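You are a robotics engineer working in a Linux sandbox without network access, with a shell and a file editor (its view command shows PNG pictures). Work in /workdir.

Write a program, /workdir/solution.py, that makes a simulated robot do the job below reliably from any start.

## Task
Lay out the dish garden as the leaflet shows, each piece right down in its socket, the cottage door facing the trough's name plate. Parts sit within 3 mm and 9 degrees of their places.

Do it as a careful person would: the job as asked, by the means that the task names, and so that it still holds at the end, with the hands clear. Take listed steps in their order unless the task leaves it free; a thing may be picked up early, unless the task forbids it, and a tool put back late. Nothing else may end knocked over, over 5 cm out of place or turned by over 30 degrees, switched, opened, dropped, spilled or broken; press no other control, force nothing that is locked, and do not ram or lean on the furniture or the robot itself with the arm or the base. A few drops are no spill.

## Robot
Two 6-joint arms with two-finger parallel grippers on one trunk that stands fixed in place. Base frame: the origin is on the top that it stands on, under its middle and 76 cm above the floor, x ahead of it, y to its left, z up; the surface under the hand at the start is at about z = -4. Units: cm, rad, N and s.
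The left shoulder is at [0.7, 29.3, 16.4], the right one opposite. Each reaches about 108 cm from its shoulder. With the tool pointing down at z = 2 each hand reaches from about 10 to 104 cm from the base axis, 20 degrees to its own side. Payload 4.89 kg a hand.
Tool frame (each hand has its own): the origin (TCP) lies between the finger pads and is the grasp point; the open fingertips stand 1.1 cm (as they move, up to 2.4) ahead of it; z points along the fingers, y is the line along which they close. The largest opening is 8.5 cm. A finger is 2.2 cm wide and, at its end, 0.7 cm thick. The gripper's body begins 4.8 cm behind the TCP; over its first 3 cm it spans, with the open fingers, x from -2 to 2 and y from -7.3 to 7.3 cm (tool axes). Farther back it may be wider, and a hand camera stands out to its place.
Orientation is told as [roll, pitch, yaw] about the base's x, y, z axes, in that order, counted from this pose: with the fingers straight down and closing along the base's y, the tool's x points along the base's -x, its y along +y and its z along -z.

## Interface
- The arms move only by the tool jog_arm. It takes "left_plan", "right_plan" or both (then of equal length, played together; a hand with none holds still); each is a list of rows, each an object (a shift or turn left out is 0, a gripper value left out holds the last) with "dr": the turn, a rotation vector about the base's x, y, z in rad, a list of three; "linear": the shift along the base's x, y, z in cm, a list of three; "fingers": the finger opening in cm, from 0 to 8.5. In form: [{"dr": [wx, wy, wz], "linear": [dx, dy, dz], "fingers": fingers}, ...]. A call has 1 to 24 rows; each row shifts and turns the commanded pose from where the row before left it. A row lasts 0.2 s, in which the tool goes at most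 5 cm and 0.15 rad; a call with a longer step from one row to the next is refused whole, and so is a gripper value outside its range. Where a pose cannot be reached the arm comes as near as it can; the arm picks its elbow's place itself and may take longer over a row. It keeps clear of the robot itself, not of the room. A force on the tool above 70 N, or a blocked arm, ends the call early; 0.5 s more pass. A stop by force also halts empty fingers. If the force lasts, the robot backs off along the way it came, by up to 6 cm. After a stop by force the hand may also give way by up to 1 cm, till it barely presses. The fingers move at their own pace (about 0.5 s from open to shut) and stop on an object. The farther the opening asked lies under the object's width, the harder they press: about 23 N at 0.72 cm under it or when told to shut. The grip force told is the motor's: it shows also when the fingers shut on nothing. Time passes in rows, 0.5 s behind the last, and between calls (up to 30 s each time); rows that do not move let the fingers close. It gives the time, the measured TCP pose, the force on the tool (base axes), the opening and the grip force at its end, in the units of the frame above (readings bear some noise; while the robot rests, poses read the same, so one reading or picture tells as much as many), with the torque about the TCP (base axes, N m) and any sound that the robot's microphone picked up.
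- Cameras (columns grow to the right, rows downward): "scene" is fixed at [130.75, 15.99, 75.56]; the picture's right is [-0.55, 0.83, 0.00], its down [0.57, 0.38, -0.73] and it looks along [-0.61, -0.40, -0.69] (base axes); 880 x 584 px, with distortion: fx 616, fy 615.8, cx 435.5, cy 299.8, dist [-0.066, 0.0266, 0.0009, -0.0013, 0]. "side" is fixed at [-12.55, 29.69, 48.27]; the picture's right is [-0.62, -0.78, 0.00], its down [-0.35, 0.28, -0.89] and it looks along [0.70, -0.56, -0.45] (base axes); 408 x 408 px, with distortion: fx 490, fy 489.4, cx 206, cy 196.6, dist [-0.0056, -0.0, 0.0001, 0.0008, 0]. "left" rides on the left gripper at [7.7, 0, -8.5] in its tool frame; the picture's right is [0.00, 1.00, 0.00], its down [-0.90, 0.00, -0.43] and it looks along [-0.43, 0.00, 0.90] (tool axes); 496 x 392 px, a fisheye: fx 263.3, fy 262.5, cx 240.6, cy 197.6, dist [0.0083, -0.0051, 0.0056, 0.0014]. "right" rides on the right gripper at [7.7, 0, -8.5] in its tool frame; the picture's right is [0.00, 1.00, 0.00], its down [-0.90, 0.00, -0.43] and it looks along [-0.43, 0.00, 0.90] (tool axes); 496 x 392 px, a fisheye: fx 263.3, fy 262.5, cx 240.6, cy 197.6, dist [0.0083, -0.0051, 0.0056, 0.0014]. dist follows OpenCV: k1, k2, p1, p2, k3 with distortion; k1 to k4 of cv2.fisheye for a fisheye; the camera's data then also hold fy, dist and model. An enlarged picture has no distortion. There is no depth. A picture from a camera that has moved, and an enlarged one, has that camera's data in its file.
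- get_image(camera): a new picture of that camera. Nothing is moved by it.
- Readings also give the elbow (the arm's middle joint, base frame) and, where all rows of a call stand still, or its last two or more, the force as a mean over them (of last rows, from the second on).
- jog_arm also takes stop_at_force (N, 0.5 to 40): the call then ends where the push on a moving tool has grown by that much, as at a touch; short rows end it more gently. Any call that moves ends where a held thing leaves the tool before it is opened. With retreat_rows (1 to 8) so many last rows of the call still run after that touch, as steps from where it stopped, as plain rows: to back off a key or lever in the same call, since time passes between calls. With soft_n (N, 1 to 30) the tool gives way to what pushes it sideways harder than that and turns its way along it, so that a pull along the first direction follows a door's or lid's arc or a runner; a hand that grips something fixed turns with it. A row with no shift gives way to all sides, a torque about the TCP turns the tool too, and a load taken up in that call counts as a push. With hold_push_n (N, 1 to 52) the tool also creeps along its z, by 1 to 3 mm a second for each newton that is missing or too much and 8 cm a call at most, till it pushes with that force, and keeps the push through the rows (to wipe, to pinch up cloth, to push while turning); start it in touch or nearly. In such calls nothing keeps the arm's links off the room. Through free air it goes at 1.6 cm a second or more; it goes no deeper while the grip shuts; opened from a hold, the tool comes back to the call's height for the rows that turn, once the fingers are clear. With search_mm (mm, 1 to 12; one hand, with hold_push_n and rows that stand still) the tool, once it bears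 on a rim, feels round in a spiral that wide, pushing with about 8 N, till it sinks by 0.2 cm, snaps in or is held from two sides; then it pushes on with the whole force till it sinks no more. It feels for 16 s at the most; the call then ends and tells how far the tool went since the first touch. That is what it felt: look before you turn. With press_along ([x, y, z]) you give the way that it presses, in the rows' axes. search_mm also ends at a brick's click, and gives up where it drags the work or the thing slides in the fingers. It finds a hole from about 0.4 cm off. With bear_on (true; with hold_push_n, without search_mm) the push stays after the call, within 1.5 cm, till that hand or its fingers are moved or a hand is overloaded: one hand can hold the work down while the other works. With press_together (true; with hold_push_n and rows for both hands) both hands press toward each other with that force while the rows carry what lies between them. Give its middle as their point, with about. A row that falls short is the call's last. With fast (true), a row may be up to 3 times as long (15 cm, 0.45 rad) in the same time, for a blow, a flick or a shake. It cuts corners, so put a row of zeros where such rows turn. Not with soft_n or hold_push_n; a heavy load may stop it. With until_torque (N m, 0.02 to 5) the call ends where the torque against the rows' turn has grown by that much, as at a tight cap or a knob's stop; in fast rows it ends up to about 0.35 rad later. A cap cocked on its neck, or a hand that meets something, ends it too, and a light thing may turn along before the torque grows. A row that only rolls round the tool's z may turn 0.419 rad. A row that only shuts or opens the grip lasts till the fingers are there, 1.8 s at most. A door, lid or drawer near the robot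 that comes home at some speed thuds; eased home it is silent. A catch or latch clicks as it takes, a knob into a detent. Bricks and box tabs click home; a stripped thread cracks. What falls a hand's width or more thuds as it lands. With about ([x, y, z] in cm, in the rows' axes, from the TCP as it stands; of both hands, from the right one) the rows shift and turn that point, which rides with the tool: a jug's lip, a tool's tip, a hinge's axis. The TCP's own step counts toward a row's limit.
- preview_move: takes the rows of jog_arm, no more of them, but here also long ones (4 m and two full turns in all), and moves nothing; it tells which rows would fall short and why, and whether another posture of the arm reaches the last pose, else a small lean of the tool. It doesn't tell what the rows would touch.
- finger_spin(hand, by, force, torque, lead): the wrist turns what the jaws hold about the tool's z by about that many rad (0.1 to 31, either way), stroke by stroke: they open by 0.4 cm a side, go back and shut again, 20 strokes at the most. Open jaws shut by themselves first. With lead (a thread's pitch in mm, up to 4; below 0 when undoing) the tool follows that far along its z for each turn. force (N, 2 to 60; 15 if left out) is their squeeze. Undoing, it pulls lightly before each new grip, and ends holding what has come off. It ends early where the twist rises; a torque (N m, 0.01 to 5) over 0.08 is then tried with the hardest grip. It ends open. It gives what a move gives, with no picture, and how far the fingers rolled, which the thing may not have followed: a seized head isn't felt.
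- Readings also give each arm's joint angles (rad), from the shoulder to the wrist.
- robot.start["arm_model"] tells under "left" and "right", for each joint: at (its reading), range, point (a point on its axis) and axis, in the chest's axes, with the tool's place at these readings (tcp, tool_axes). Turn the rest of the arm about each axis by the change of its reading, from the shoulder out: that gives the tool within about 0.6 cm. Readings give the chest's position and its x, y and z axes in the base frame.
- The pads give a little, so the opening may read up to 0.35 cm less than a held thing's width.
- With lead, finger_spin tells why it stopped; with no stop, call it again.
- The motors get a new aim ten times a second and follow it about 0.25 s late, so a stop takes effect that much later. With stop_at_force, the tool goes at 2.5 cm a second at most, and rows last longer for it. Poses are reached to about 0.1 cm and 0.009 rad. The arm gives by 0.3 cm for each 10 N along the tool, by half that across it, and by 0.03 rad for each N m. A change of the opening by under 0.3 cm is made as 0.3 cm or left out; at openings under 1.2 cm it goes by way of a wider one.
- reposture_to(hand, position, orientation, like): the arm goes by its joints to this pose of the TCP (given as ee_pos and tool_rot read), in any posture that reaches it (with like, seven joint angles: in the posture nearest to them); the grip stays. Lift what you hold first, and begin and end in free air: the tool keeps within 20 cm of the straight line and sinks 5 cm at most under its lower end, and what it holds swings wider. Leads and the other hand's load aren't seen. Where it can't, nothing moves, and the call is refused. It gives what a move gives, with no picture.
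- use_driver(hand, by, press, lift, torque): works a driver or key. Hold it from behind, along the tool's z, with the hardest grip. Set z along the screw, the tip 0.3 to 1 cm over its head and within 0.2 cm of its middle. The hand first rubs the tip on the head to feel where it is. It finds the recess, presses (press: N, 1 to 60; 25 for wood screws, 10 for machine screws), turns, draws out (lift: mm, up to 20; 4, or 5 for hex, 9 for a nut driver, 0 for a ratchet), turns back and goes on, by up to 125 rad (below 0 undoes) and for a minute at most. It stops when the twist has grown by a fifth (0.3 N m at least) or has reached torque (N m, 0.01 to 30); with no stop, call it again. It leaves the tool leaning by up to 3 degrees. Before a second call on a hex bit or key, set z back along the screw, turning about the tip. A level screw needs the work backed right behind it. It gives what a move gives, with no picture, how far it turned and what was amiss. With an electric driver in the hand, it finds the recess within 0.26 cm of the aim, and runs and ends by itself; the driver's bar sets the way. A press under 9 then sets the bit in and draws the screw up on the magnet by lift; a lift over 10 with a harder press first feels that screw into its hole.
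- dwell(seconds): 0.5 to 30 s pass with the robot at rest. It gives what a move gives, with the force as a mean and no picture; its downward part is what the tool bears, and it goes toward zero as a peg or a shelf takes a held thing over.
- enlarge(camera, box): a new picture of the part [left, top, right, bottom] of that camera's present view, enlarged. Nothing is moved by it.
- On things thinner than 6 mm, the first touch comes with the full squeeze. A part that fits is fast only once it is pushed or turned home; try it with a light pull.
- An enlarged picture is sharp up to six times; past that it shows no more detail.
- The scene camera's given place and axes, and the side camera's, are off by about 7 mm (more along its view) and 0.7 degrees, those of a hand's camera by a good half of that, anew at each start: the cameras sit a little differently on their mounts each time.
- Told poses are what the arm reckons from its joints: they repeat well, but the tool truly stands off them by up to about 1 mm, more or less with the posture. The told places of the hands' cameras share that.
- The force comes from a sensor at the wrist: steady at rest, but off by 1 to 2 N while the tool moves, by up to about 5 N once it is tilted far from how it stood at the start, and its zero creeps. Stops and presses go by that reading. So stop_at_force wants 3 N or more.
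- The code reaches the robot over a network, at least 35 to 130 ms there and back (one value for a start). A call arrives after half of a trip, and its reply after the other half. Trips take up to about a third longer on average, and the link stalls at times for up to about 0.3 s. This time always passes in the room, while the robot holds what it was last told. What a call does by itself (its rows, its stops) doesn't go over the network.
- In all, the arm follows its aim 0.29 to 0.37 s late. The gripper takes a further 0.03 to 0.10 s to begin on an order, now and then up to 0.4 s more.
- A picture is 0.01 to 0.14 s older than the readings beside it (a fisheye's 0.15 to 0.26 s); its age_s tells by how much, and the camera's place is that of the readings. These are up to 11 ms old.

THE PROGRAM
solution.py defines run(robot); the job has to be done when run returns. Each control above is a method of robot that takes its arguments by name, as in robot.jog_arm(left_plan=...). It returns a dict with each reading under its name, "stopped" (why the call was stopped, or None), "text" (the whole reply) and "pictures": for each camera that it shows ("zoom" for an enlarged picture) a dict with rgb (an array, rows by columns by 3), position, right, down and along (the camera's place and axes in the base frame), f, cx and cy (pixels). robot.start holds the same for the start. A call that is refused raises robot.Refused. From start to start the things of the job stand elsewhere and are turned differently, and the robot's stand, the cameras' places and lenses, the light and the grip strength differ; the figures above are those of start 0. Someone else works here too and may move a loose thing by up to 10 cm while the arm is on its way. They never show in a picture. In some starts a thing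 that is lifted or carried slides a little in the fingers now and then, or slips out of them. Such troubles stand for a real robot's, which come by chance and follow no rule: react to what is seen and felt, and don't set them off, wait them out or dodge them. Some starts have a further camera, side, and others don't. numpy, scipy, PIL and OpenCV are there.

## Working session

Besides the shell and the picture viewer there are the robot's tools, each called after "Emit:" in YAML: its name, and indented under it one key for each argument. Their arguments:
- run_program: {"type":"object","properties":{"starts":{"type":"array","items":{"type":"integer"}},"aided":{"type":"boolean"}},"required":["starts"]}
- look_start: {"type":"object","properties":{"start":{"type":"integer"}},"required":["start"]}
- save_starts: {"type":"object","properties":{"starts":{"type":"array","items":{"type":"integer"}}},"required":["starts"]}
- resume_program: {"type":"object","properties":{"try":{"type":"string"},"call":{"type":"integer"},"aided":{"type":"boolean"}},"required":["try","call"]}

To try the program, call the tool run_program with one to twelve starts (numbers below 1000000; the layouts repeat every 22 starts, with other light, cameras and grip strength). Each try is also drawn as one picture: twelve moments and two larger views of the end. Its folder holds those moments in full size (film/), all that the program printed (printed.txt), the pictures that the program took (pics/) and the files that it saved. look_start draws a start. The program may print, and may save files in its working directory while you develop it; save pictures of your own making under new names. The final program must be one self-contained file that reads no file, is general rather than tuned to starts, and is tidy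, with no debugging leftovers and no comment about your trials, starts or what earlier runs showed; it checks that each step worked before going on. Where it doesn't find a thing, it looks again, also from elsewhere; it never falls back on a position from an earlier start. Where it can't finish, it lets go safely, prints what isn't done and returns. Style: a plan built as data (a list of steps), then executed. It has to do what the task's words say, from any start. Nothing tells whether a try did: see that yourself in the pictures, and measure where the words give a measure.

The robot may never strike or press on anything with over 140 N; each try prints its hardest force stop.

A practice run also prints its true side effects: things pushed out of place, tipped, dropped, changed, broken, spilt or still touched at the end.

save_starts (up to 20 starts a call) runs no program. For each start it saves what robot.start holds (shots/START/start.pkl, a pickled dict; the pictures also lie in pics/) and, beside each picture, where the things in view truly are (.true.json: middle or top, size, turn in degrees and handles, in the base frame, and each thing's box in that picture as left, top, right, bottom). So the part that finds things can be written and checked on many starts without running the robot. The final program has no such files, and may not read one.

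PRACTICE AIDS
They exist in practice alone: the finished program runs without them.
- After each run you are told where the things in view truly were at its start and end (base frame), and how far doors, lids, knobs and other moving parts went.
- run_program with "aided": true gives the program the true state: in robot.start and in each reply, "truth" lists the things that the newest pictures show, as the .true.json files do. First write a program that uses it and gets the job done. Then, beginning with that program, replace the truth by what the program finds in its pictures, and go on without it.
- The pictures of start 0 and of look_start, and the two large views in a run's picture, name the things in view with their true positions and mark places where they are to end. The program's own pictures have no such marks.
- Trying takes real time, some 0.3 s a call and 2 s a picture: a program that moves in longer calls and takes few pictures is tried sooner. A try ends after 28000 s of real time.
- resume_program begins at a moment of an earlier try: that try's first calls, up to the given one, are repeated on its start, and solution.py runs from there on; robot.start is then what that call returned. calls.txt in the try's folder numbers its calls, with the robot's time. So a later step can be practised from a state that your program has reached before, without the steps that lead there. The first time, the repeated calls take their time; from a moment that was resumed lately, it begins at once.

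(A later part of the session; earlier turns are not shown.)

```bash
cd /workdir; cat src/f_sight.py
```

```text
# ---------------------------------------------------------------- pictures and fitting shapes to them

@dataclass
class Camera:
    """How a camera really sits on its mount, and its colour cast."""
    name: str
    mount: np.ndarray = field(default_factory=lambda: np.eye(4))
    cast: np.ndarray = field(default_factory=lambda: np.zeros(3, np.float32))


@dataclass
class View:
    """An undistorted picture, with the place of its camera, which may be off by about `slack`.

    Its blockers are the things that may hide others in it. A wary view doesn't trust what is seen
    against a blocker either, unless that is plain.
    """
    camera: Camera
    rgb: np.ndarray
    told: np.ndarray
    focal: float
    centre: np.ndarray
    blockers: list
    slack: float
    wary: bool = False

    @classmethod
    def of(cls, camera, picture, blockers=()):
        axes = Rotation.from_matrix(np.column_stack([picture[key] for key in ("right", "down", "along")]))
        return cls(camera, np.ascontiguousarray(picture["rgb"]), pose(picture["position"], axes.as_matrix()),
                   float(picture["f"]), np.array([picture["cx"], picture["cy"]], float) - 0.5, list(blockers),
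                   0.06 if camera.name in SIDES else 0.2)

    @property
    def eye(self):
        return self.told @ self.camera.mount

    def behind(self, blockers):
        return replace(self, blockers=self.blockers + list(blockers))

    def project(self, points):
        """Pixels and depths of points."""
        local = carry(inv(self.eye), points)
        depth = np.maximum(local[..., 2], 1e-3)
        return local[..., :2] / depth[..., None] * self.focal + self.centre, depth

    def rays(self, pixels):
        flat = (np.asarray(pixels, float) - self.centre) / self.focal
        return unit(np.concatenate([flat, np.ones(flat.shape[:-1] + (1,))], axis=-1)) @ self.eye[:3, :3].T

    def holds(self, pixels, border=2):
        return np.all((pixels > border) & (pixels < np.array(self.rgb.shape[1::-1]) - 1 - border), axis=-1)

    def sample(self, pixels, blur=0.0):
        """The picture at a grid of pixels, smoothed over about `blur` pixels."""
        size = 2 * int(blur / 2) + 1
        rgb = cv2.blur(self.rgb, (size, size)) if size > 1 else self.rgb
        pixels = pixels.astype(np.float32)
        return cv2.remap(rgb, pixels[..., 0], pixels[..., 1], cv2.INTER_LINEAR,
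                         borderMode=cv2.BORDER_REPLICATE).astype(np.float32)

    def colours(self, rgb):
        return colours_of(rgb) - self.camera.cast

    def open_range(self, points):
        """How far the view reaches toward each point before a blocker ends it; 0 outside the picture."""
        flat, eye = points.reshape(-1, 3), self.eye[:3, 3]
        ranges, rays = np.where(self.holds(self.project(flat)[0]), np.inf, 0), unit(flat - eye)
        for shape, frame in self.blockers:
            middle = carry(frame, shape.middle) - eye
            close = np.flatnonzero((ranges > 0) & (middle @ middle - (rays @ middle) ** 2 < (shape.radius + 0.3) ** 2))
            for batch in np.array_split(close, -(-len(close) // 4000)) if len(close) else ():
                depth, _ = shape.cast(carry(inv(frame), eye), rays[batch] @ frame[:3, :3], swell=0.06)
                if self.wary and not shape.plain:
                    depth[np.isfinite(depth)] = 0
                ranges[batch] = np.minimum(ranges[batch], depth)
        return ranges.reshape(points.shape[:-1])

    def shows(self, points):
        return self.open_range(points) > np.linalg.norm(points - self.eye[:3, 3], axis=-1) - 0.2

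    def sharpness(self, point):
        """Pixels to a cm at a point."""
        return self.focal / self.project(point)[1]


Edges = namedtuple("Edges", "points pixels normals paints scale")
# An edge found in a picture is a plane through the camera, in which a point of the shape should lie.
Match = namedtuple("Match", "points normals heights weights")


def visible_edges(shape, frame, view, spacing):
    """Spots where the view should show an edge of the shape, with the paints on both sides."""
    eye = carry(inv(frame), view.eye[:3, 3])
    points, tangents = shape.outline(eye, spacing)
    ranges, rays = np.linalg.norm(points - eye, axis=1), unit(points - eye)
    across = np.cross(rays, tangents)
    keep = (np.linalg.norm(across, axis=1) > 0.25) & view.shows(carry(frame, points))
    keep[keep] = shape.cast(eye, rays[keep], swell=-0.02)[0] > ranges[keep] - 0.05
    points, tangents, across = points[keep], tangents[keep], unit(across[keep])
    sides = []
    for sign in (-1, 1):
        rays = unit(points + sign * 0.04 * across - eye)
        reach, parts = shape.cast(eye, rays)
        reach = np.minimum(reach, 1e3)
        sides.append((shape.paints[parts], reach, shape.normals(eye + reach[:, None] * rays, parts)))
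    (paint_a, reach_a, normal_a), (paint_b, reach_b, normal_b) = sides
    crease = (np.abs(reach_a - reach_b) > 0.5) | (np.sum(normal_a * normal_b, axis=1) < 0.85)
    real = ((paint_a != paint_b) | (paint_a != NOTHING) & crease) & (paint_a != LEAVES) & (paint_b != LEAVES)
    pixels, depths = view.project(carry(frame, points))
    normals = unit((view.project(carry(frame, points + 0.01 * tangents))[0] - pixels)[:, ::-1] * [1, -1])
    normals *= np.sign(np.sum(normals * (view.project(carry(frame, points + 0.01 * across))[0] - pixels), axis=1))[:, None]
    found = Edges(points, pixels, normals, np.column_stack([paint_a, paint_b]), view.focal / depths)
    return Edges(*(values[real] for values in found))


def fitting_paints(paints, before, after):
    """How well the colours on both sides of possible edges suit the paints expected there."""
    fit = 1.0
    for own, other, colours in ((paints[:, :1], paints[:, 1:], before), (paints[:, 1:], paints[:, :1], after)):
        like = likeness(colours, np.where(own == NOTHING, other, own))
        fit = fit * np.where(own == NOTHING, 1 - 0.6 * like, 0.2 + 0.8 * like)
    return fit


def match_edges(view, edges, reach):
    """Looks across each expected edge, up to `reach` cm each way, for a step between the right paints."""
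    count, side = 12, 3
    if not len(edges.points):
        return Match(edges.points, edges.points, np.zeros(0), np.zeros(0))
    step = np.maximum(reach * edges.scale / count, 0.8)
    offsets = np.arange(-count - side, count + side + 1) * step[:, None]
    lines = edges.pixels[:, None] + offsets[..., None] * edges.normals[:, None]
    along = np.maximum(0.035 * edges.scale, 1.0)[:, None] * edges.normals[:, ::-1] * [1, -1]
    rgb = sum(view.sample(lines + k * along[:, None]) for k in (-1, 0, 1)) / 3
    ahead, behind = rgb[:, side + 1:1 - side], rgb[:, side - 1:-1 - side]
    change = 2 * (ahead - behind) / (ahead + behind + 4 * SHADE_FLOOR)
    light = change.mean(-1, keepdims=True)
    strength = np.sqrt(light[..., 0] ** 2 + 3 * np.sum((change - light) ** 2, -1))
    colours = view.colours(rgb)
    score = strength / (strength + 0.15) * fitting_paints(edges.paints, colours[:, :-2 * side], colours[:, 2 * side:])
    score *= np.exp(-0.5 * (offsets[:, side:-side] / (0.8 * reach * edges.scale[:, None] + 1)) ** 2)
    peak = (strength[:, 1:-1] >= strength[:, :-2]) & (strength[:, 1:-1] >= strength[:, 2:])
    best = 1 + np.argmax(score[:, 1:-1] * peak, axis=1)
    rows = np.arange(len(best))
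    low, top, high = (strength[rows, best + k] for k in (-1, 0, 1))
    offset = (best - count + np.clip((high - low) / (2 * (2 * top - low - high) + 1e-6), -0.5, 0.5)) * step
    weights = np.clip(score[rows, best] * peak[rows, best - 1] / 0.3, 0, 1) * (top > 0.04)
    found = edges.pixels + offset[:, None] * edges.normals
    normals = unit(np.cross(view.rays(found - along), view.rays(found + along)))
    return Match(edges.points, normals, normals @ view.eye[:3, 3], weights)


def misses(match, frame, shift=0.0):
    """How far each spot lies from the edge matched to it."""
    return np.sum(match.normals * (carry(frame, match.points) + shift), axis=1) - match.heights


Fit = namedtuple("Fit", "frame shifts")
EDGE_SPACING, EDGE_NOISE = 0.2, 0.07


def refine(shape, frame, views, prior, reaches=(0.6, 0.35, 0.2, 0.12)):
    """Moves a shape till its edges lie on those in the views, each of which may be off by its slack.

    `prior` gives, for a pose, a vector of how unlikely it is, in standard deviations.
    """
    shifts = np.zeros((len(views), 3))
    slacks = np.repeat([view.slack for view in views], 3)
    size = 6 + 3 * len(views)
    for reach in reaches:
        matches = [match_edges(view, visible_edges(shape, shifted(frame, shift), view, EDGE_SPACING), reach)
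                   for view, shift in zip(views, shifts)]
        for _ in range(3):
            doubt = prior(frame)
            slopes = np.zeros((len(doubt), size))
            slopes[:, :6] = np.array([prior(nudged(frame, twist)) - doubt for twist in 1e-4 * np.eye(6)]).T / 1e-4
            normal = slopes.T @ slopes + np.diag(np.r_[np.full(6, 0.1), slacks ** -2.0])
            pull = slopes.T @ doubt + np.r_[np.zeros(6), shifts.ravel() / slacks ** 2]
            for index, match in enumerate(matches):
                miss = misses(match, frame, shifts[index])
                slopes = np.zeros((len(miss), size))
                slopes[:, :3] = slopes[:, 6 + 3 * index:9 + 3 * index] = match.normals
                slopes[:, 3:6] = np.cross(match.points @ frame[:3, :3].T, match.normals)
                weighted = slopes.T * match.weights / (1 + (3 * miss / reach) ** 2) / (EDGE_NOISE + reach / 4) ** 2
                normal, pull = normal + weighted @ slopes, pull + weighted @ miss
            step = -np.linalg.solve(normal, pull)
            frame, shifts = nudged(frame, step[:6]), shifts + step[6:].reshape(-1, 3)
    return Fit(frame, shifts)


def near(frame, shift_spread, turn_spread, axes=np.eye(3), about=np.zeros(3)):
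    """A prior: the pose is close to this one, with spreads along and round these axes at a point of its own."""
    def prior(other):
        shift = (carry(other, about) - carry(frame, about)) @ axes
        return np.r_[shift / shift_spread, turn_of(other[:3, :3] @ frame[:3, :3].T) @ axes / turn_spread]
    return prior


class Patch:
    """A small square of a view, taken across the line of sight to a spot."""

    def __init__(self, view, spot, half, cell):
        self.spot, self.cell, self.eye = spot, cell, view.eye[:3, 3]
        self.sight, self.range = unit(spot - self.eye), np.linalg.norm(spot - self.eye)
        right = unit(np.cross(view.eye[:3, 1], self.sight))
        self.axes = np.array([right, np.cross(self.sight, right)])
        points = self.grid(half)
        self.colours = view.colours(view.sample(view.project(points)[0], cell * view.sharpness(spot)))
        self.open_range = view.open_range(points)
        self.shown = np.float32(self.open_range > self.range - 2.0)
        self.maps = {}

    def grid(self, half):
        steps = np.arange(-int(half / self.cell), int(half / self.cell) + 1) * self.cell
        return self.spot + np.stack(np.meshgrid(steps, steps), axis=-1) @ self.axes

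    def cells(self, points):
        """Column and row offsets from the middle cell at which points are seen."""
        rays = points - self.eye
        return rays @ self.axes.T * (self.range / (rays @ self.sight))[..., None] / self.cell

    def like(self, paint):
        if paint not in self.maps:
            self.maps[paint] = np.float32(likeness(self.colours, paint))
        return self.maps[paint]

    def paints(self, shape, rotation):
        """The depths and paints that a shape would show with its middle at the spot."""
        rays = unit(self.grid(shape.radius + 0.5) - self.eye)
        depths, parts = shape.cast(shape.middle + (self.eye - self.spot) @ rotation, rays.reshape(-1, 3) @ rotation)
        return depths.reshape(rays.shape[:2]), shape.paints[parts].reshape(rays.shape[:2])

    def sketch(self, shape, rotation):
        """Those depths, and for each paint its cells and the ones just outside the shape beside them."""
        depths, paints = self.paints(shape, rotation)
        kernel = np.ones((2 * int(0.45 / self.cell) + 1,) * 2, np.uint8)
        outside = (cv2.dilate(np.uint8(paints == LEAVES), kernel, iterations=2) == 0) & (paints == NOTHING)
        areas = {paint: paints == paint for paint in np.unique(paints[paints > LEAVES])}
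        return depths, [(paint, own, (cv2.dilate(np.uint8(own), kernel) > 0) & outside) for paint, own in areas.items()]

    def scores(self, shape, rotation):
        """For each place of the shape's middle: how well its paints agree, and what share of it is in sight."""
        depths, areas = self.sketch(shape, rotation)
        inside = sum((own for _, own, _ in areas), np.zeros(depths.shape, np.float32))
        shown = cv2.matchTemplate(self.shown, inside, cv2.TM_CCORR)
        agreed = sum(cv2.matchTemplate(self.like(paint) * self.shown, np.float32(own) - around, cv2.TM_CCORR)
                     for paint, own, around in areas)
        return agreed / np.maximum(shown, 0.3 * inside.sum() + 1), shown / (inside.sum() + 1)


def edges_borne_out(shape, frame, view):
    """From 0 to 1, for each spot on the shape's visible edges, how well the view shows an edge there."""
    edges = visible_edges(shape, frame, view, EDGE_SPACING)
    match = match_edges(view, edges, 0.15)
    return match.weights * np.exp(-0.5 * (misses(match, frame) / (0.06 + 0.8 / edges.scale)) ** 2)


def agreement(shape, frame, view):
    """From 0 to 1, how well a view bears out the paints and edges of a shape; and how much that view counts."""
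    middle = carry(frame, shape.middle)
    patch = Patch(view, middle, shape.radius + 0.5, 0.12)
    depths, areas = patch.sketch(shape, frame[:3, :3])
    shown, behind = patch.open_range > depths - 0.2, patch.open_range > patch.range + 1.0
    seen = sum(np.sum(own & shown) for _, own, _ in areas)
    if seen < 20:
        return 0.0, 0.0
    paints = sum(patch.like(paint)[own & shown].sum() - 0.5 * patch.like(paint)[around & behind].sum()
                 for paint, own, around in areas) / seen
    close = edges_borne_out(shape, frame, view)
    share = seen / np.isfinite(depths).sum()
    return (max(paints, 0) + close.sum() / max(len(close), 1)) / 2, share * min(np.sqrt(view.sharpness(middle) / 40), 1)


def quality(shape, fit, views):
    """The agreement of all views together; it sinks where they hardly show the shape."""
    agreed, counts = np.array([agreement(shape, shifted(fit.frame, shift), view)
                               for view, shift in zip(views, fit.shifts)]).T
    strain = max(np.linalg.norm(shift) / max(view.slack, 0.06) for view, shift in zip(views, fit.shifts))
    return agreed @ counts / max(counts.sum(), 0.3) - 0.02 * max(strain - 3, 0)


def level_fit(shape, frame, view, yaw_spread=0.002):
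    """The pose of a shape that can only have slid a little, and the share of its edges that the view bears out."""
    prior = near(frame, np.array([0.4, 0.4, 0.04]), np.array([0.002, 0.002, yaw_spread]))
    best = frame, 0.0
    for start in 0.5 * np.array([0 * X, X, Y, -X, -Y]):
        fitted = refine(shape, shifted(frame, start), [replace(view, slack=0.01)], prior, (0.35, 0.2, 0.1)).frame
        close = edges_borne_out(shape, fitted, view)
        if (share := close.sum() / max(len(close), 25)) > best[1] + 0.08:
            best = fitted, share
        if share > 0.75:
            break
    return best


def displacement(view, shape, frame, in_front):
    """How far to the side a view shows a shape from where that is; nothing if it hardly shows the shape."""
    blockers = [blocker for blocker in view.blockers if blocker[0] is not shape] + in_front
    fitted, share = level_fit(shape, frame, replace(view, blockers=blockers))
    REG.append((view.camera.name[0], round(float(share), 2), (fitted - frame)[:2, 3].round(2).tolist()))  #DBG
    return (fitted - frame)[:3, 3] * (share > 0.3)


def registered(view, shape, frame, in_front):
    """The view moved sideways, so that it shows a shape where that is known to be."""
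    offset = displacement(view, shape, frame, in_front)
    return replace(view, told=shifted(view.told, -offset), slack=0.04) if offset.any() else view


REG = []  #DBG


def fit_about(shape, frame, views, axes, spreads, wide_spreads):
    """The pose and quality of a shape that should be within the spreads of this pose, along and round these axes.

    A pose within the wide spreads is taken only where it suits the views clearly better.
    """
    def fitted(start, spreads, reaches):
        prior = near(frame, np.array(spreads[:3]), np.array(spreads[3:]), axes, shape.middle)
        fit = refine(shape, start, views, prior, reaches)
        return fit.frame, quality(shape, fit, views), np.sum(prior(fit.frame) ** 2)

    close = fitted(frame, spreads, (0.4, 0.2, 0.12))
    middle = pose(carry(frame, shape.middle))
    twists = [np.zeros(6)] + [size * wide_spreads[k] * np.eye(6)[k] for k in range(6) if wide_spreads[k] > 0.12
                              for size in ((-1.5, 1.5) if close[1] > 0.6 else (-3, -1.5, 1.5, 3))]
    starts = [nudged(middle, np.r_[axes @ twist[:3], axes @ twist[3:]]) @ inv(middle) @ frame for twist in twists]
    wide = max((fitted(start, wide_spreads, (0.5, 0.3, 0.2, 0.12)) for start in starts), key=lambda fit: fit[1] - 0.005 * fit[2])
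    return (wide if wide[1] - 0.005 * wide[2] > close[1] + 0.06 else close)[:2]
```

```bash
cd /workdir; cat src/m_scout.py src/l_plan.py
```

```text
# ---------------------------------------------------------------- getting about and looking round

# Sights are (azimuth, elevation) in degrees, from the thing looked at to the camera.
TROUGH_SIGHTS = {"left": [(150, 80), (90, 50), (180, 50), (30, 60)], "right": [(150, 45), (90, 55), (0, 70), (180, 80)]}
SURVEY_SIGHTS = [(120, 55), (200, 55)]
STUDY_SIGHTS = [(0, 70), (50, 35), (-50, 35), (120, 40), (-120, 40), (180, 55)]
SURVEY_SPOTS = [(-46, -19), (-52, -3), (-48, 15), (-30, -9), (-28, 14), (-8, 17), (0, -3), (12, 17), (26, 10), (26, -7),
                (19, -19), (-45, 32), (-20, 32), (5, 32), (25, 32), (-46, -31), (22, -31)]


class Scout:
    """Moves the arms, one at a time, and keeps track of the trough and the pieces."""

    def __init__(self, robot):
        self.rig = Rig(robot)
        self.space = self.rig.space
        self.pieces = [Piece(KINDS[step.piece], step) for step in LEAFLET]
        self.side, self.held = "left", None

    def others(self, but=None):
        return [piece for piece in self.pieces if piece.frame is not None and piece is not but and piece is not self.held]

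    def mind_pieces(self):
        self.space.tall = tall_solids(self.others())

    def go(self, posture, opening=None, effort=400):
        """Takes the working arm round all obstacles to a posture."""
        self.mind_pieces()
        path = self.space.route(self.side, posture, effort)
        if not path:
            raise Setback(f"the {self.side} arm found no way")
        self.rig.follow(self.side, path, opening)

    def rest(self):
        self.go(RESTS[self.side])

    def use(self, side):
        """Makes this the working arm; the other one goes to rest."""
        if side != self.side:
            self.rest()
            self.side = side

    def unfold(self):
        """Brings the right elbow forward under the wall bracket."""
        lift = self.space.postures["right"][1]
        for first in np.argsort(np.abs(ELBOW_GATE[:, 1] - lift)) if lift < -0.08 else ():
            if path := self.space.route("right", ELBOW_GATE[first], effort=30):
                return self.rig.follow("right", path + list(ELBOW_GATE[first + 1:]))

    def look(self, name, spot, radius):
        """A list with a camera's view of a spot; empty where the spot is out of its sight."""
        view = self.rig.look(name, around(spot, radius))
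        return [view] if view else []

    def look_from(self, spot, radius, sight, distance, sides=None):
        """A list with a hand camera's view of a spot from about that sight; empty where no arm gets there."""
        self.mind_pieces()
        for side in sides or (self.side, mate_of(self.side)):
            for posture in islice(viewing_postures(self.space, side, spot, direction(*sight), distance), 3):
                with suppress(Setback):
                    self.use(side)
                    self.go(posture, effort=100)
                    return self.look(side, spot, radius)
        return []

    def look_round(self, spot, radius, count, skip=0):
        """Close views of a spot from several sides, turned away from the leaflet."""
        x, y, _ = spot - carry(self.space.room, FURNITURE["leaflet stand"].frame[:3, 3])
        sights = [(np.arctan2(y, x) / DEG + azimuth, elevation) for azimuth, elevation in STUDY_SIGHTS[skip:]]
        return list(islice((view for sight in sights for view in self.look_from(spot, radius, sight, 22)), count))

    def look_across(self, spot, radius, axis, views):
        """A view across an axis through a spot, which tells one end from the other, unless these views have one."""
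        def slant(way):
            return abs(unit(way) @ axis)

        if min(slant(view.eye[:3, 3] - spot) for view in views) < 0.3:
            return []
        sights = sorted(((azimuth, 25) for azimuth in range(0, 360, 45)), key=lambda sight: slant(direction(*sight)))
        return next(filter(None, (self.look_from(spot, radius, sight, 22) for sight in sights[:4])), [])

    def look_over_table(self):
        """Enlarged scene views that together cover the table."""
        tiles = [[[x + a, y, z] for a in (-18, 18) for y in (-26, 22) for z in (-4, 3)] for x in (-45, -17, 14)]
        return [view for tile in tiles if (view := self.rig.look("scene", carry(self.space.room, tile)))]

    def unhidden(self, views, piece):
        """The views, minding that the other pieces may hide this one."""
        return [view.behind(in_the_way(self.others(piece))) for view in views]

    def find_the_trough(self):
        """Finds the trough, and by its rings how the cameras sit."""
        sightings = (find_trough(replace(self.rig.look(name), blockers=[])) for name in ["scene", *self.rig.cameras])
        trough = next((trough for trough in sightings if trough is not None), None)
        if trough is None:
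            raise Setback("the trough is nowhere in sight")
        self.space.room[:] = self.space.trough[:] = trough
        views = []
        for side in ("left", "right"):
            self.use(side)
            if side == "right":
                self.unfold()
            for sight in TROUGH_SIGHTS[side]:
                views += self.look_from(trough[:3, 3], 16, sight, 32, [side])
            self.rest()
            if side == "left":
                views += self.look("scene", trough[:3, 3], 18)
            self.space.room[:] = self.space.trough[:] = trough = calibrate(trough, views)
            note("trough", trough[:3, 3], yaw_of(trough), len(views), [c.mount[:3, 3] for c in self.rig.cameras.values()])  #DBG

    def watch_trough(self):
        """Sees whether the trough has slid, with all that it and its board bear; gives the views of it."""
        before = self.space.trough.copy()
        views = self.look("scene", before[:3, 3], 17)
        for view in views:
            now = track_trough(before, view.behind(in_the_way(self.pieces)))
            if now is not None and np.dot(apart(before, now), (1, TROUGH_X[1])) > 0.15:
                note("SLID", (now - before)[:3, 3], yaw_of(now) - yaw_of(before))  #DBG
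                for piece in self.others():
                    if ground_under(before, piece.middle) > TABLE_Z:
                        piece.frame = now @ inv(before) @ piece.frame
                self.space.trough[:] = now
        return views

    def lookouts(self, last_seen):
        """Yields new views of the table, each time with older ones that may help; first round the spot last seen."""
        spots = list(carry(self.space.room, [[*spot, TABLE_Z + 2] for spot in SURVEY_SPOTS]))
        if last_seen is not None:
            spots.sort(key=lambda spot: np.linalg.norm(spot - last_seen))
            yield self.look_from(last_seen, 14, (120, 70), 32), self.look("scene", last_seen, 14)
        for sight in SURVEY_SIGHTS:
            self.rest()
            self.watch_trough()
            wide = self.look_over_table()
            yield wide, []
            for spot in spots:
                yield self.look_from(spot, 14, sight, 32), wide

    def find(self, wanted):
        """Looks round till the places of these pieces are known, or there is nowhere left to look."""
        for new, older in self.lookouts(wanted[0].last_seen):
            discover(self.pieces, new, older, self.space)
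            while unsure := next((piece for piece in self.others() if piece.quality < SURE and not piece.studied), None):
                self.study(unsure)
                if unsure.frame is None:
                    discover(self.pieces, new, older, self.space)
            if all(piece.frame is not None for piece in wanted):
                return

    def find_the_pieces(self):
        self.find(self.pieces)

    def study(self, piece):
        """Looks at a piece from several sides, to tell how it lies; forgets its place if it isn't there."""
        spot, radius = piece.middle, piece.kind.shape.radius + 3.5
        views = self.look_round(spot, radius, 2) + self.look("scene", spot, radius)
        search = views and Search(piece.kind, self.unhidden(views, piece), spot, 2.6, self.space)
        finding = best_of([search.standing(), search.tumbled()] if search else [])
        if finding.quality > POSSIBLE and not finding.standing:
            spot = carry(finding.frame, piece.kind.shape.middle)
            if profile := self.look_across(spot, radius, finding.frame[:3, 2], views):
                views += profile
                search = Search(piece.kind, self.unhidden(views, piece), spot, 1.6, self.space)
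                finding = best_of([search.standing(), search.around(finding.frame)])
        note("study", piece, finding, views=self.unhidden(views, piece))  #DBG
        if finding.quality > LIKELY:
            piece.found(finding, studied=True)
        else:
            piece.rejected.append((spot, finding))
            piece.lost(spot)
            discover(self.pieces, views, [], self.space)

    def locate(self, piece):
        """Makes sure that a piece's pose is known well enough to choose a hold; tells whether it is."""
        for _ in range(5):
            if piece.frame is None:
                self.find([piece])
            if piece.frame is None:
                likeliest = best_of(finding for _, finding in piece.rejected)
                if likeliest.quality < POSSIBLE:
                    return False
                piece.rejected.clear()
                piece.found(likeliest, studied=True)
            if piece.standing or piece.studied:
                return True
            self.study(piece)
        return False

    def confirm(self, piece):
        """Measures a piece anew from the hand that is about to take it; tells whether it is still as it seemed."""
        shape = piece.kind.shape
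        views = self.unhidden([view for name in (self.side, "scene") for view in self.look(name, piece.middle, shape.radius + 2)], piece)
        if not views:
            return piece.studied
        if piece.studied:
            prior = (standing_on(piece.frame[2, 3], piece.frame) if piece.standing
                     else near(piece.frame, 0.2, 0.04, about=shape.middle))
            fit = refine(shape, piece.frame, views, prior, (0.35, 0.2, 0.12))
            finding = Finding(quality(shape, fit, views), fit.frame, piece.standing)
            good = finding.quality > 0.65 * piece.quality
        else:
            finding = Search(piece.kind, views, piece.middle, 1.4, self.space).upright_or_leaning()
            good = finding.standing and finding.quality > 0.68
        note("confirm", piece, finding, good, views=views)  #DBG
        if good:
            piece.frame = finding.frame
        else:
            piece.standing = piece.studied = False
        return good
# ---------------------------------------------------------------- the leaflet

# The leaflet's steps, in its order. A step seats a piece on the trough or on another piece: where its foot comes
# to be, in the frame of what it goes on, and how deep it goes in. No piece is turned against the trough, whose y
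# points to the name plate, as the cottage's y does to its door.
Step = namedtuple("Step", "piece on foot depth")
LEAFLET = [
    Step("echeveria", "trough", (-10.8, -5.6, -0.6), 1.2),
    Step("nerve plant", "trough", (-6.0, -5.5, -0.6), 1.2),
    Step("fern", "trough", (2.0, -5.5, -0.6), 1.2),
    Step("cottage", "trough", (8.7, -4.5, -0.2), 0.8),
    Step("cottage roof", "cottage", (0, 0, 3.5), 0.7),
    Step("chimney", "cottage roof", (-1.2, 0, 1.7), 1.6),
    Step("beehive", "trough", (-10.6, 0, -0.6), 1.2),
    Step("bridge", "trough", (-2.8, 1.2, -0.6), 1.2),
    Step("well", "trough", (4.7, 1.7, -0.2), 0.8),
    Step("yellow toadstool", "trough", (-5.6, 6.2, -0.6), 1.2),
    Step("red toadstool", "trough", (11.0, 1.4, -0.6), 1.2),
    Step("fence", "trough", (3.8, 6.6, -0.6), 1.2),
    Step("fence", "trough", (10.0, 6.6, -0.6), 1.2),
    Step("lantern post", "trough", (-10.1, 5.8, -0.6), 1.2),
    Step("firebox", "lantern post", (0, 0, 3.6), 0.7),
    Step("lantern roof", "firebox", (0, 0, 1.8), 0.6),
]
```

```bash
cd /workdir; cat src/n_job.py
```

```text
# ---------------------------------------------------------------- taking and seating pieces

ATTEMPTS, DESCENTS = 10, 3
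HOVER, FAR = 0.9, 90.0
# How far a pose usually strays, and how far it may: along and then round the axes of the tool, or of the base.
IN_HAND = (0.15, 0.05, 0.15, 0.015, 0.06, 0.03), (0.35, 0.08, 0.35, 0.04, 0.2, 0.05)
BY_LEAVES = (0.15, 0.08, 0.15, 0.04, 0.06, 0.04), (0.35, 0.15, 0.35, 0.13, 0.2, 0.13)
IN_SOCKET = (0.08, 0.08, 0.08, 0.02, 0.02, 0.04), (0.4, 0.4, 0.5, 0.15, 0.15, 0.1)
SEATED_SHIFT, SEATED_TURN = 0.25, 6.5 * DEG


class Gardener(Scout):
    """Takes the pieces and seats them. While a piece is held, `grip` is its pose in the tool's frame."""

    def __init__(self, robot):
        super().__init__(robot)
        self.grip, self.squeeze = None, 0.0

    @property
    def tool(self):
        return self.rig.tool(self.side)

    def support_of(self, piece):
        return next((other for other in self.pieces if other.kind.name == piece.step.on), None)

    def place_of(self, piece):
        support = self.support_of(piece)
        return (self.place_of(support) if support else self.space.trough) @ pose(piece.step.foot)

    def base_of(self, piece):
        """The shape and pose of what a piece goes on."""
        support = self.support_of(piece)
        return (support.kind.shape, support.frame) if support else (RINGS, self.space.trough)

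    def planner(self, piece):
        self.mind_pieces()
        return Planner(self.space, piece.kind, self.others(piece), piece.shunned)

    def approach(self, piece, goal):
        """Chooses a move and brings the hand over the piece; gives None if the piece isn't as it seemed."""
        planner, seen = self.planner(piece), NO_MOVE
        for looks_left in (2, 1, 0):
            move = planner.best(piece.frame, goal)
            if not move.side:
                if piece.studied and goal is not None:
                    self.make_room(piece)
                raise Setback("no hand can take it where it lies")
            note("move", piece, move)  #DBG
            self.use(move.side)
            self.space.riding[move.side] = coarse_hand_balls(move.pinch.span)
            self.go(move.postures[0], move.pinch.span)
            if not looks_left or seen.side == move.side and joint_distance(seen.postures[0], move.postures[0]) < 20:
                return move
            if not self.confirm(piece):
                return None
            seen = move

    def make_room(self, piece):
        """Moves the loose piece aside that lies nearest to this one or to its place."""
        spots = np.array([piece.middle, self.place_of(piece)[:3, 3]])
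        gaps = {other: np.linalg.norm(spots - other.middle, axis=1).min() for other in self.others(piece) if not other.seated}
        if gaps and gaps[nearest := min(gaps, key=gaps.get)] < 14 and self.locate(nearest):
            self.handle(nearest, None)

    def is_holding(self):
        return self.held is not None and self.rig.opening(self.side) > self.squeeze + 0.2

    def pick(self, piece, move):
        """Takes the piece and lifts it."""
        rig, side = self.rig, self.side
        if rig.feel(side, move.take, 0.5, 8):
            rig.glide(side, move.take, 0.3)
        elif apart(self.tool, move.take)[0] < 0.4:
            rig.glide(side, shifted(self.tool, 0.15 * Z), 0.3)
        else:
            raise Setback("the hand met something on its way down")
        self.squeeze = 0.0 if move.purpose == "fetch" else max(move.pinch.width - 1.0, 0.0)
        rig.grip(side, self.squeeze)
        note("gripped", rig.opening(side), move.pinch.width, rig.reading[side + "_force"])  #DBG
        self.held, self.grip = piece, inv(self.tool) @ piece.frame
        if not self.is_holding():
            piece.rejected.append((piece.middle, UNSEEN))
            raise Setback("the fingers closed on nothing")
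        piece.rejected.clear()
        self.space.loaded, self.space.riding[side] = side, loaded_hand_balls(piece.kind, move.pinch, self.grip)
        rig.glide(side, shifted(self.tool, 1.8 * Z), 0.5)
        rig.glide(side, tool_at(side, move.postures[0])[0])

    def sight(self, piece, goal, base):
        """Measures how the piece sits in the hand; gives the goal as the hand's camera sees it, by its base."""
        shape = piece.kind.shape
        piece.frame = self.tool @ self.grip
        spot = carry(piece.frame, Z)
        own, scene = (self.unhidden(self.look(name, spot, shape.radius + 3.0), piece) for name in (self.side, "scene"))
        if base and own:
            offset = displacement(own[0], *base, [(shape, piece.frame)])
            goal = shifted(goal, offset)
            scene = [registered(view, base[0], shifted(base[1], offset), [(shape, piece.frame)]) for view in scene]
        views = [replace(view, slack=0.02) for view in own] + scene
        frame, agreed = fit_about(shape, piece.frame, views, self.tool[:3, :3], *(BY_LEAVES if piece.kind.leafy else IN_HAND))
        note("sight", piece, Finding(agreed, frame, False), "moved", frame[:3, 3] - piece.frame[:3, 3], apart(frame, piece.frame)[1] / DEG, views=views, extra=base and own and (base[0], shifted(base[1], offset), replace(own[0], blockers=[b for b in own[0].blockers if b[0] is not base[0]] + [(shape, frame)])))  #DBG
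        if agreed < FAINT:
            raise Setback("it doesn't sit in the hand as it should")
        piece.frame, self.grip = frame, inv(self.tool) @ frame
        return goal if piece.kind.repeats else pose(goal[:3, 3], swing(frame[:3, 2], Z) @ frame[:3, :3])

    def bring_over(self, piece, goal, height, base=None):
        """Holds the piece at a height over a goal, by sight; gives the tool's pose that would put it there."""
        rig, side, aim = self.rig, self.side, goal @ inv(self.grip)
        for _ in range(3):
            if not rig.feel(side, shifted(aim, height * Z), 0.5, 6):
                rig.glide(side, shifted(self.tool, HOVER * Z), 0.5)
            before, seen = aim, self.sight(piece, goal, base)
            aim = seen @ inv(self.grip)
            if not self.planner(piece).has_room(side, aim, rig.opening(side)):
                raise Setback("the hand has no room to set it down")
            if np.all(np.less(apart(before, aim), (0.6, 7 * DEG))):
                break
        return aim

    def insert(self, piece, goal):
        """Lowers the piece into its socket, and feels for the socket where it meets the rim."""
        rig, side, depth = self.rig, self.side, piece.step.depth

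        def press(force):
            rig.feel(side, shifted(aim, -0.6 * Z), 0.12, force)
            note("touch", (self.tool - aim)[:3, 3], rig.reading[side + "_force"], bool(rig.reading["stopped"]))  #DBG
            return self.tool[2, 3] - aim[2, 3]

        for _ in range(DESCENTS):
            aim = self.bring_over(piece, goal, depth + HOVER, self.base_of(piece))
            if rig.feel(side, shifted(aim, (depth + 0.4) * Z), 0.3, 6):
                rig.glide(side, shifted(aim, (depth + 0.3) * Z), 0.3)
            short = press(4)
            if short > max(0.3, depth - 0.6):
                rig.jog(side, [STILL] * 3, hold_push_n=10, search_mm=3.5, press_along=[0, 0, -1])
                note("search", (self.tool - aim)[:3, 3], rig.reading[side + "_force"], rig.reading["text"].split("search")[-1][:90].replace("\n", " "))  #DBG
                short = self.tool[2, 3] - aim[2, 3]
            if short > 0.15:
                short = press(8)
            if short < 0.3:
                return
            rig.glide(side, shifted(self.tool, (depth + HOVER - short) * Z), 0.4)
        raise Setback("it doesn't go into its socket")

    def set_down(self, aim):
        """Lowers the tool toward a pose, and on till what it holds bears on the table."""
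        if self.rig.feel(self.side, shifted(aim, 0.7 * Z), 0.5, 5):
            self.rig.feel(self.side, shifted(aim, -2.0 * Z), 0.12, 4)

    def rise(self):
        self.mind_pieces()
        self.rig.glide(self.side, raised(self.space, self.tool, self.space.riding[self.side]), 1.5)

    def let_go(self, opening):
        if self.held:
            self.held.frame = self.tool @ self.grip
        self.held = self.space.loaded = None
        self.rig.grip(self.side, opening)
        self.space.riding[self.side] = coarse_hand_balls(self.rig.opening(self.side))
        self.rise()

    def sits_right(self, piece, frame):
        place, middle = self.place_of(piece), piece.kind.shape.middle
        turn = min(apart(frame, like)[1] for like in place @ piece.kind.same) if piece.kind.repeats else tilt_of(frame)
        return np.linalg.norm(carry(frame, middle) - carry(place, middle)) < SEATED_SHIFT and turn < SEATED_TURN

    def check(self, piece, from_above=True):
        """Looks whether a piece sits right down in its place; where that is in doubt, from further sides too."""
        shape, views = piece.kind.shape, self.watch_trough()
        place = self.place_of(piece)
        spot, radius = carry(place, shape.middle), 8.0
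        for skip in (0, 1)[1 - from_above:]:
            views += self.look_round(spot, radius, 2, skip) if skip else self.look(self.side, spot, radius)
            shown = [registered(view, RINGS, self.space.trough, [(shape, place)]) for view in self.unhidden(views, piece)]
            frame, agreed = fit_about(shape, place, shown, np.eye(3), *IN_SOCKET)
            if piece.kind.repeats == 1 and facing(shape, frame, shown) < 0:
                frame = frame @ HALF_TURN
            note("check", piece, Finding(agreed, frame, False), "off", carry(frame, shape.middle) - spot, views=shown)  #DBG
            if agreed > LIKELY and self.sits_right(piece, frame):
                break
        if agreed < POSSIBLE or not self.sits_right(piece, frame):
            piece.found(Finding(SURE, frame, False), studied=agreed > LIKELY)
        else:
            piece.frame, piece.studied, piece.seated = place, True, True

    def recover(self, piece):
        """Frees the hand after a setback; what it still holds is set down on the open table."""
        rig, side = self.rig, self.side
        with suppress(Setback):
            if self.is_holding():
                self.rise()
                self.go(self.planner(piece).parking(side, self.tool))
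        with suppress(Setback):
            if self.is_holding():
                corners = carry(self.tool @ self.grip, piece.kind.body.corners)
                self.set_down(shifted(self.tool, (ground_under(self.space.trough, corners) - corners[:, 2]).max() * Z))
        slipped = self.held and not self.is_holding()
        with suppress(Setback):
            self.let_go(max(rig.opening(side), self.squeeze + 1.0) + 1.0)
        piece.standing = piece.studied = False
        if slipped and np.linalg.norm((piece.frame - self.place_of(piece))[:2, 3]) < 1.0:
            self.check(piece)
        elif slipped:
            piece.lost(np.r_[piece.middle[:2], ground_under(self.space.trough, piece.middle) + 1.5])

    def handle(self, piece, goal):
        """Takes a piece to a goal or a step nearer to it; with no goal, to the open table."""
        move = None
        try:
            move = self.approach(piece, goal)
            if move:
                self.carry_out(piece, move)
        except Setback as setback:
            note("SETBACK", piece, setback)  #DBG
            print(f"{piece.kind.name}: {setback}")
            piece.shunned += [move] if move else []
            self.recover(piece)

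    def carry_out(self, piece, move):
        goal = move.put @ inv(move.take) @ piece.frame
        self.pick(piece, move)
        self.go(move.postures[2])
        if move.purpose == "seat":
            piece.frame, trough = self.tool @ self.grip, self.space.trough.copy()
            self.watch_trough()
            if apart(trough, self.space.trough)[0] > 2.0:
                raise Setback("the trough has been moved")
            self.insert(piece, self.space.trough @ inv(trough) @ goal)
            self.let_go(max(move.pinch.span, self.rig.opening(self.side) + 0.8))
            self.check(piece)
        else:
            upright = move.purpose == "stage" and tilt_of(goal) < 0.1
            self.set_down(self.bring_over(piece, goal, HOVER + 0.3) if upright else goal @ inv(self.grip))
            self.let_go(max(move.pinch.span, self.rig.opening(self.side) + 0.8))
            piece.found(Finding(SURE, piece.frame, upright or piece.standing))

    def bring_near(self, piece):
        """Fetches a far piece early, if the arm would have no room for it once the pieces before it stand."""
        if piece.frame is None or min(np.linalg.norm(piece.middle - carry(MIRROR[side], SHOULDER)) for side in SIDES) < FAR:
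            return
        built = [replace(other, frame=self.place_of(other)) for other in self.pieces[:self.pieces.index(piece)]]
        later = copy(self.space)
        later.tall = tall_solids(built)
        move = Planner(later, piece.kind, built, []).toward(piece.frame, self.place_of(piece))
        if later.tall and (move.purpose in (None, "fetch") or later.link_room(move.side, move.postures[:2]).min() < 0):
            spot = piece.middle
            for _ in range(3):
                if self.locate(piece) and np.linalg.norm(piece.middle - spot) < 10:
                    self.handle(piece, None)

    def seat(self, piece):
        """Works on a piece till it is seen to sit in its place."""
        support = self.support_of(piece)
        for _ in range(ATTEMPTS):
            if piece.seated or support and not support.seated or not self.locate(piece):
                return
            self.handle(piece, self.place_of(piece))

    def inspect(self):
        """Looks the whole garden over, and checks closely each piece that doesn't seem to sit as it was left."""
        self.rest()
        views = self.watch_trough()
        for sight in ((100, 50), (180, 55)):
            views += self.look_from(self.space.trough[:3, 3] + 2 * Z, 16, sight, 32)
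        views = [registered(view, RINGS, self.space.trough, in_the_way(self.pieces)) for view in views]
        for piece in [piece for piece in self.pieces if piece.seated]:
            shape, shown = piece.kind.shape, self.unhidden(views, piece)
            fit = refine(shape, piece.frame, shown, near(piece.frame, 0.15, 0.05, about=shape.middle), (0.3, 0.15))
            note("inspect", piece, Finding(quality(shape, fit, shown), fit.frame, False), "off", carry(fit.frame, shape.middle) - piece.middle)  #DBG
            covered = any(other.seated and self.support_of(other) is piece for other in self.pieces)
            if not covered and (quality(shape, fit, shown) < LIKELY or not self.sits_right(piece, fit.frame)):
                self.check(piece, from_above=False)


# ---------------------------------------------------------------- the job

def make_plan(pieces):
    """The steps of the job, each a method of the gardener with its arguments."""
    seating = [(Gardener.seat, piece) for piece in pieces]
    return [(Gardener.find_the_pieces,), *[(Gardener.bring_near, piece) for piece in pieces], *seating,
            (Gardener.inspect,), *seating, (Gardener.rest,)]


def run(robot):
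    gardener = Gardener(robot)
    try:
        gardener.find_the_trough()
    except Setback as setback:
        print(f"Not done: nothing is laid out, because {setback}")
        return
    for action, *arguments in make_plan(gardener.pieces):
        try:
            action(gardener, *arguments)
        except Setback as setback:
            note("STEP SETBACK", action.__name__, setback)  #DBG
            print(f"{action.__name__.replace('_', ' ')}: {setback}")
    left = [piece.kind.name for piece in gardener.pieces if not piece.seated]
    print("Not done: " + ", ".join(left) if left else "Every piece was seen to sit in its place.")
```

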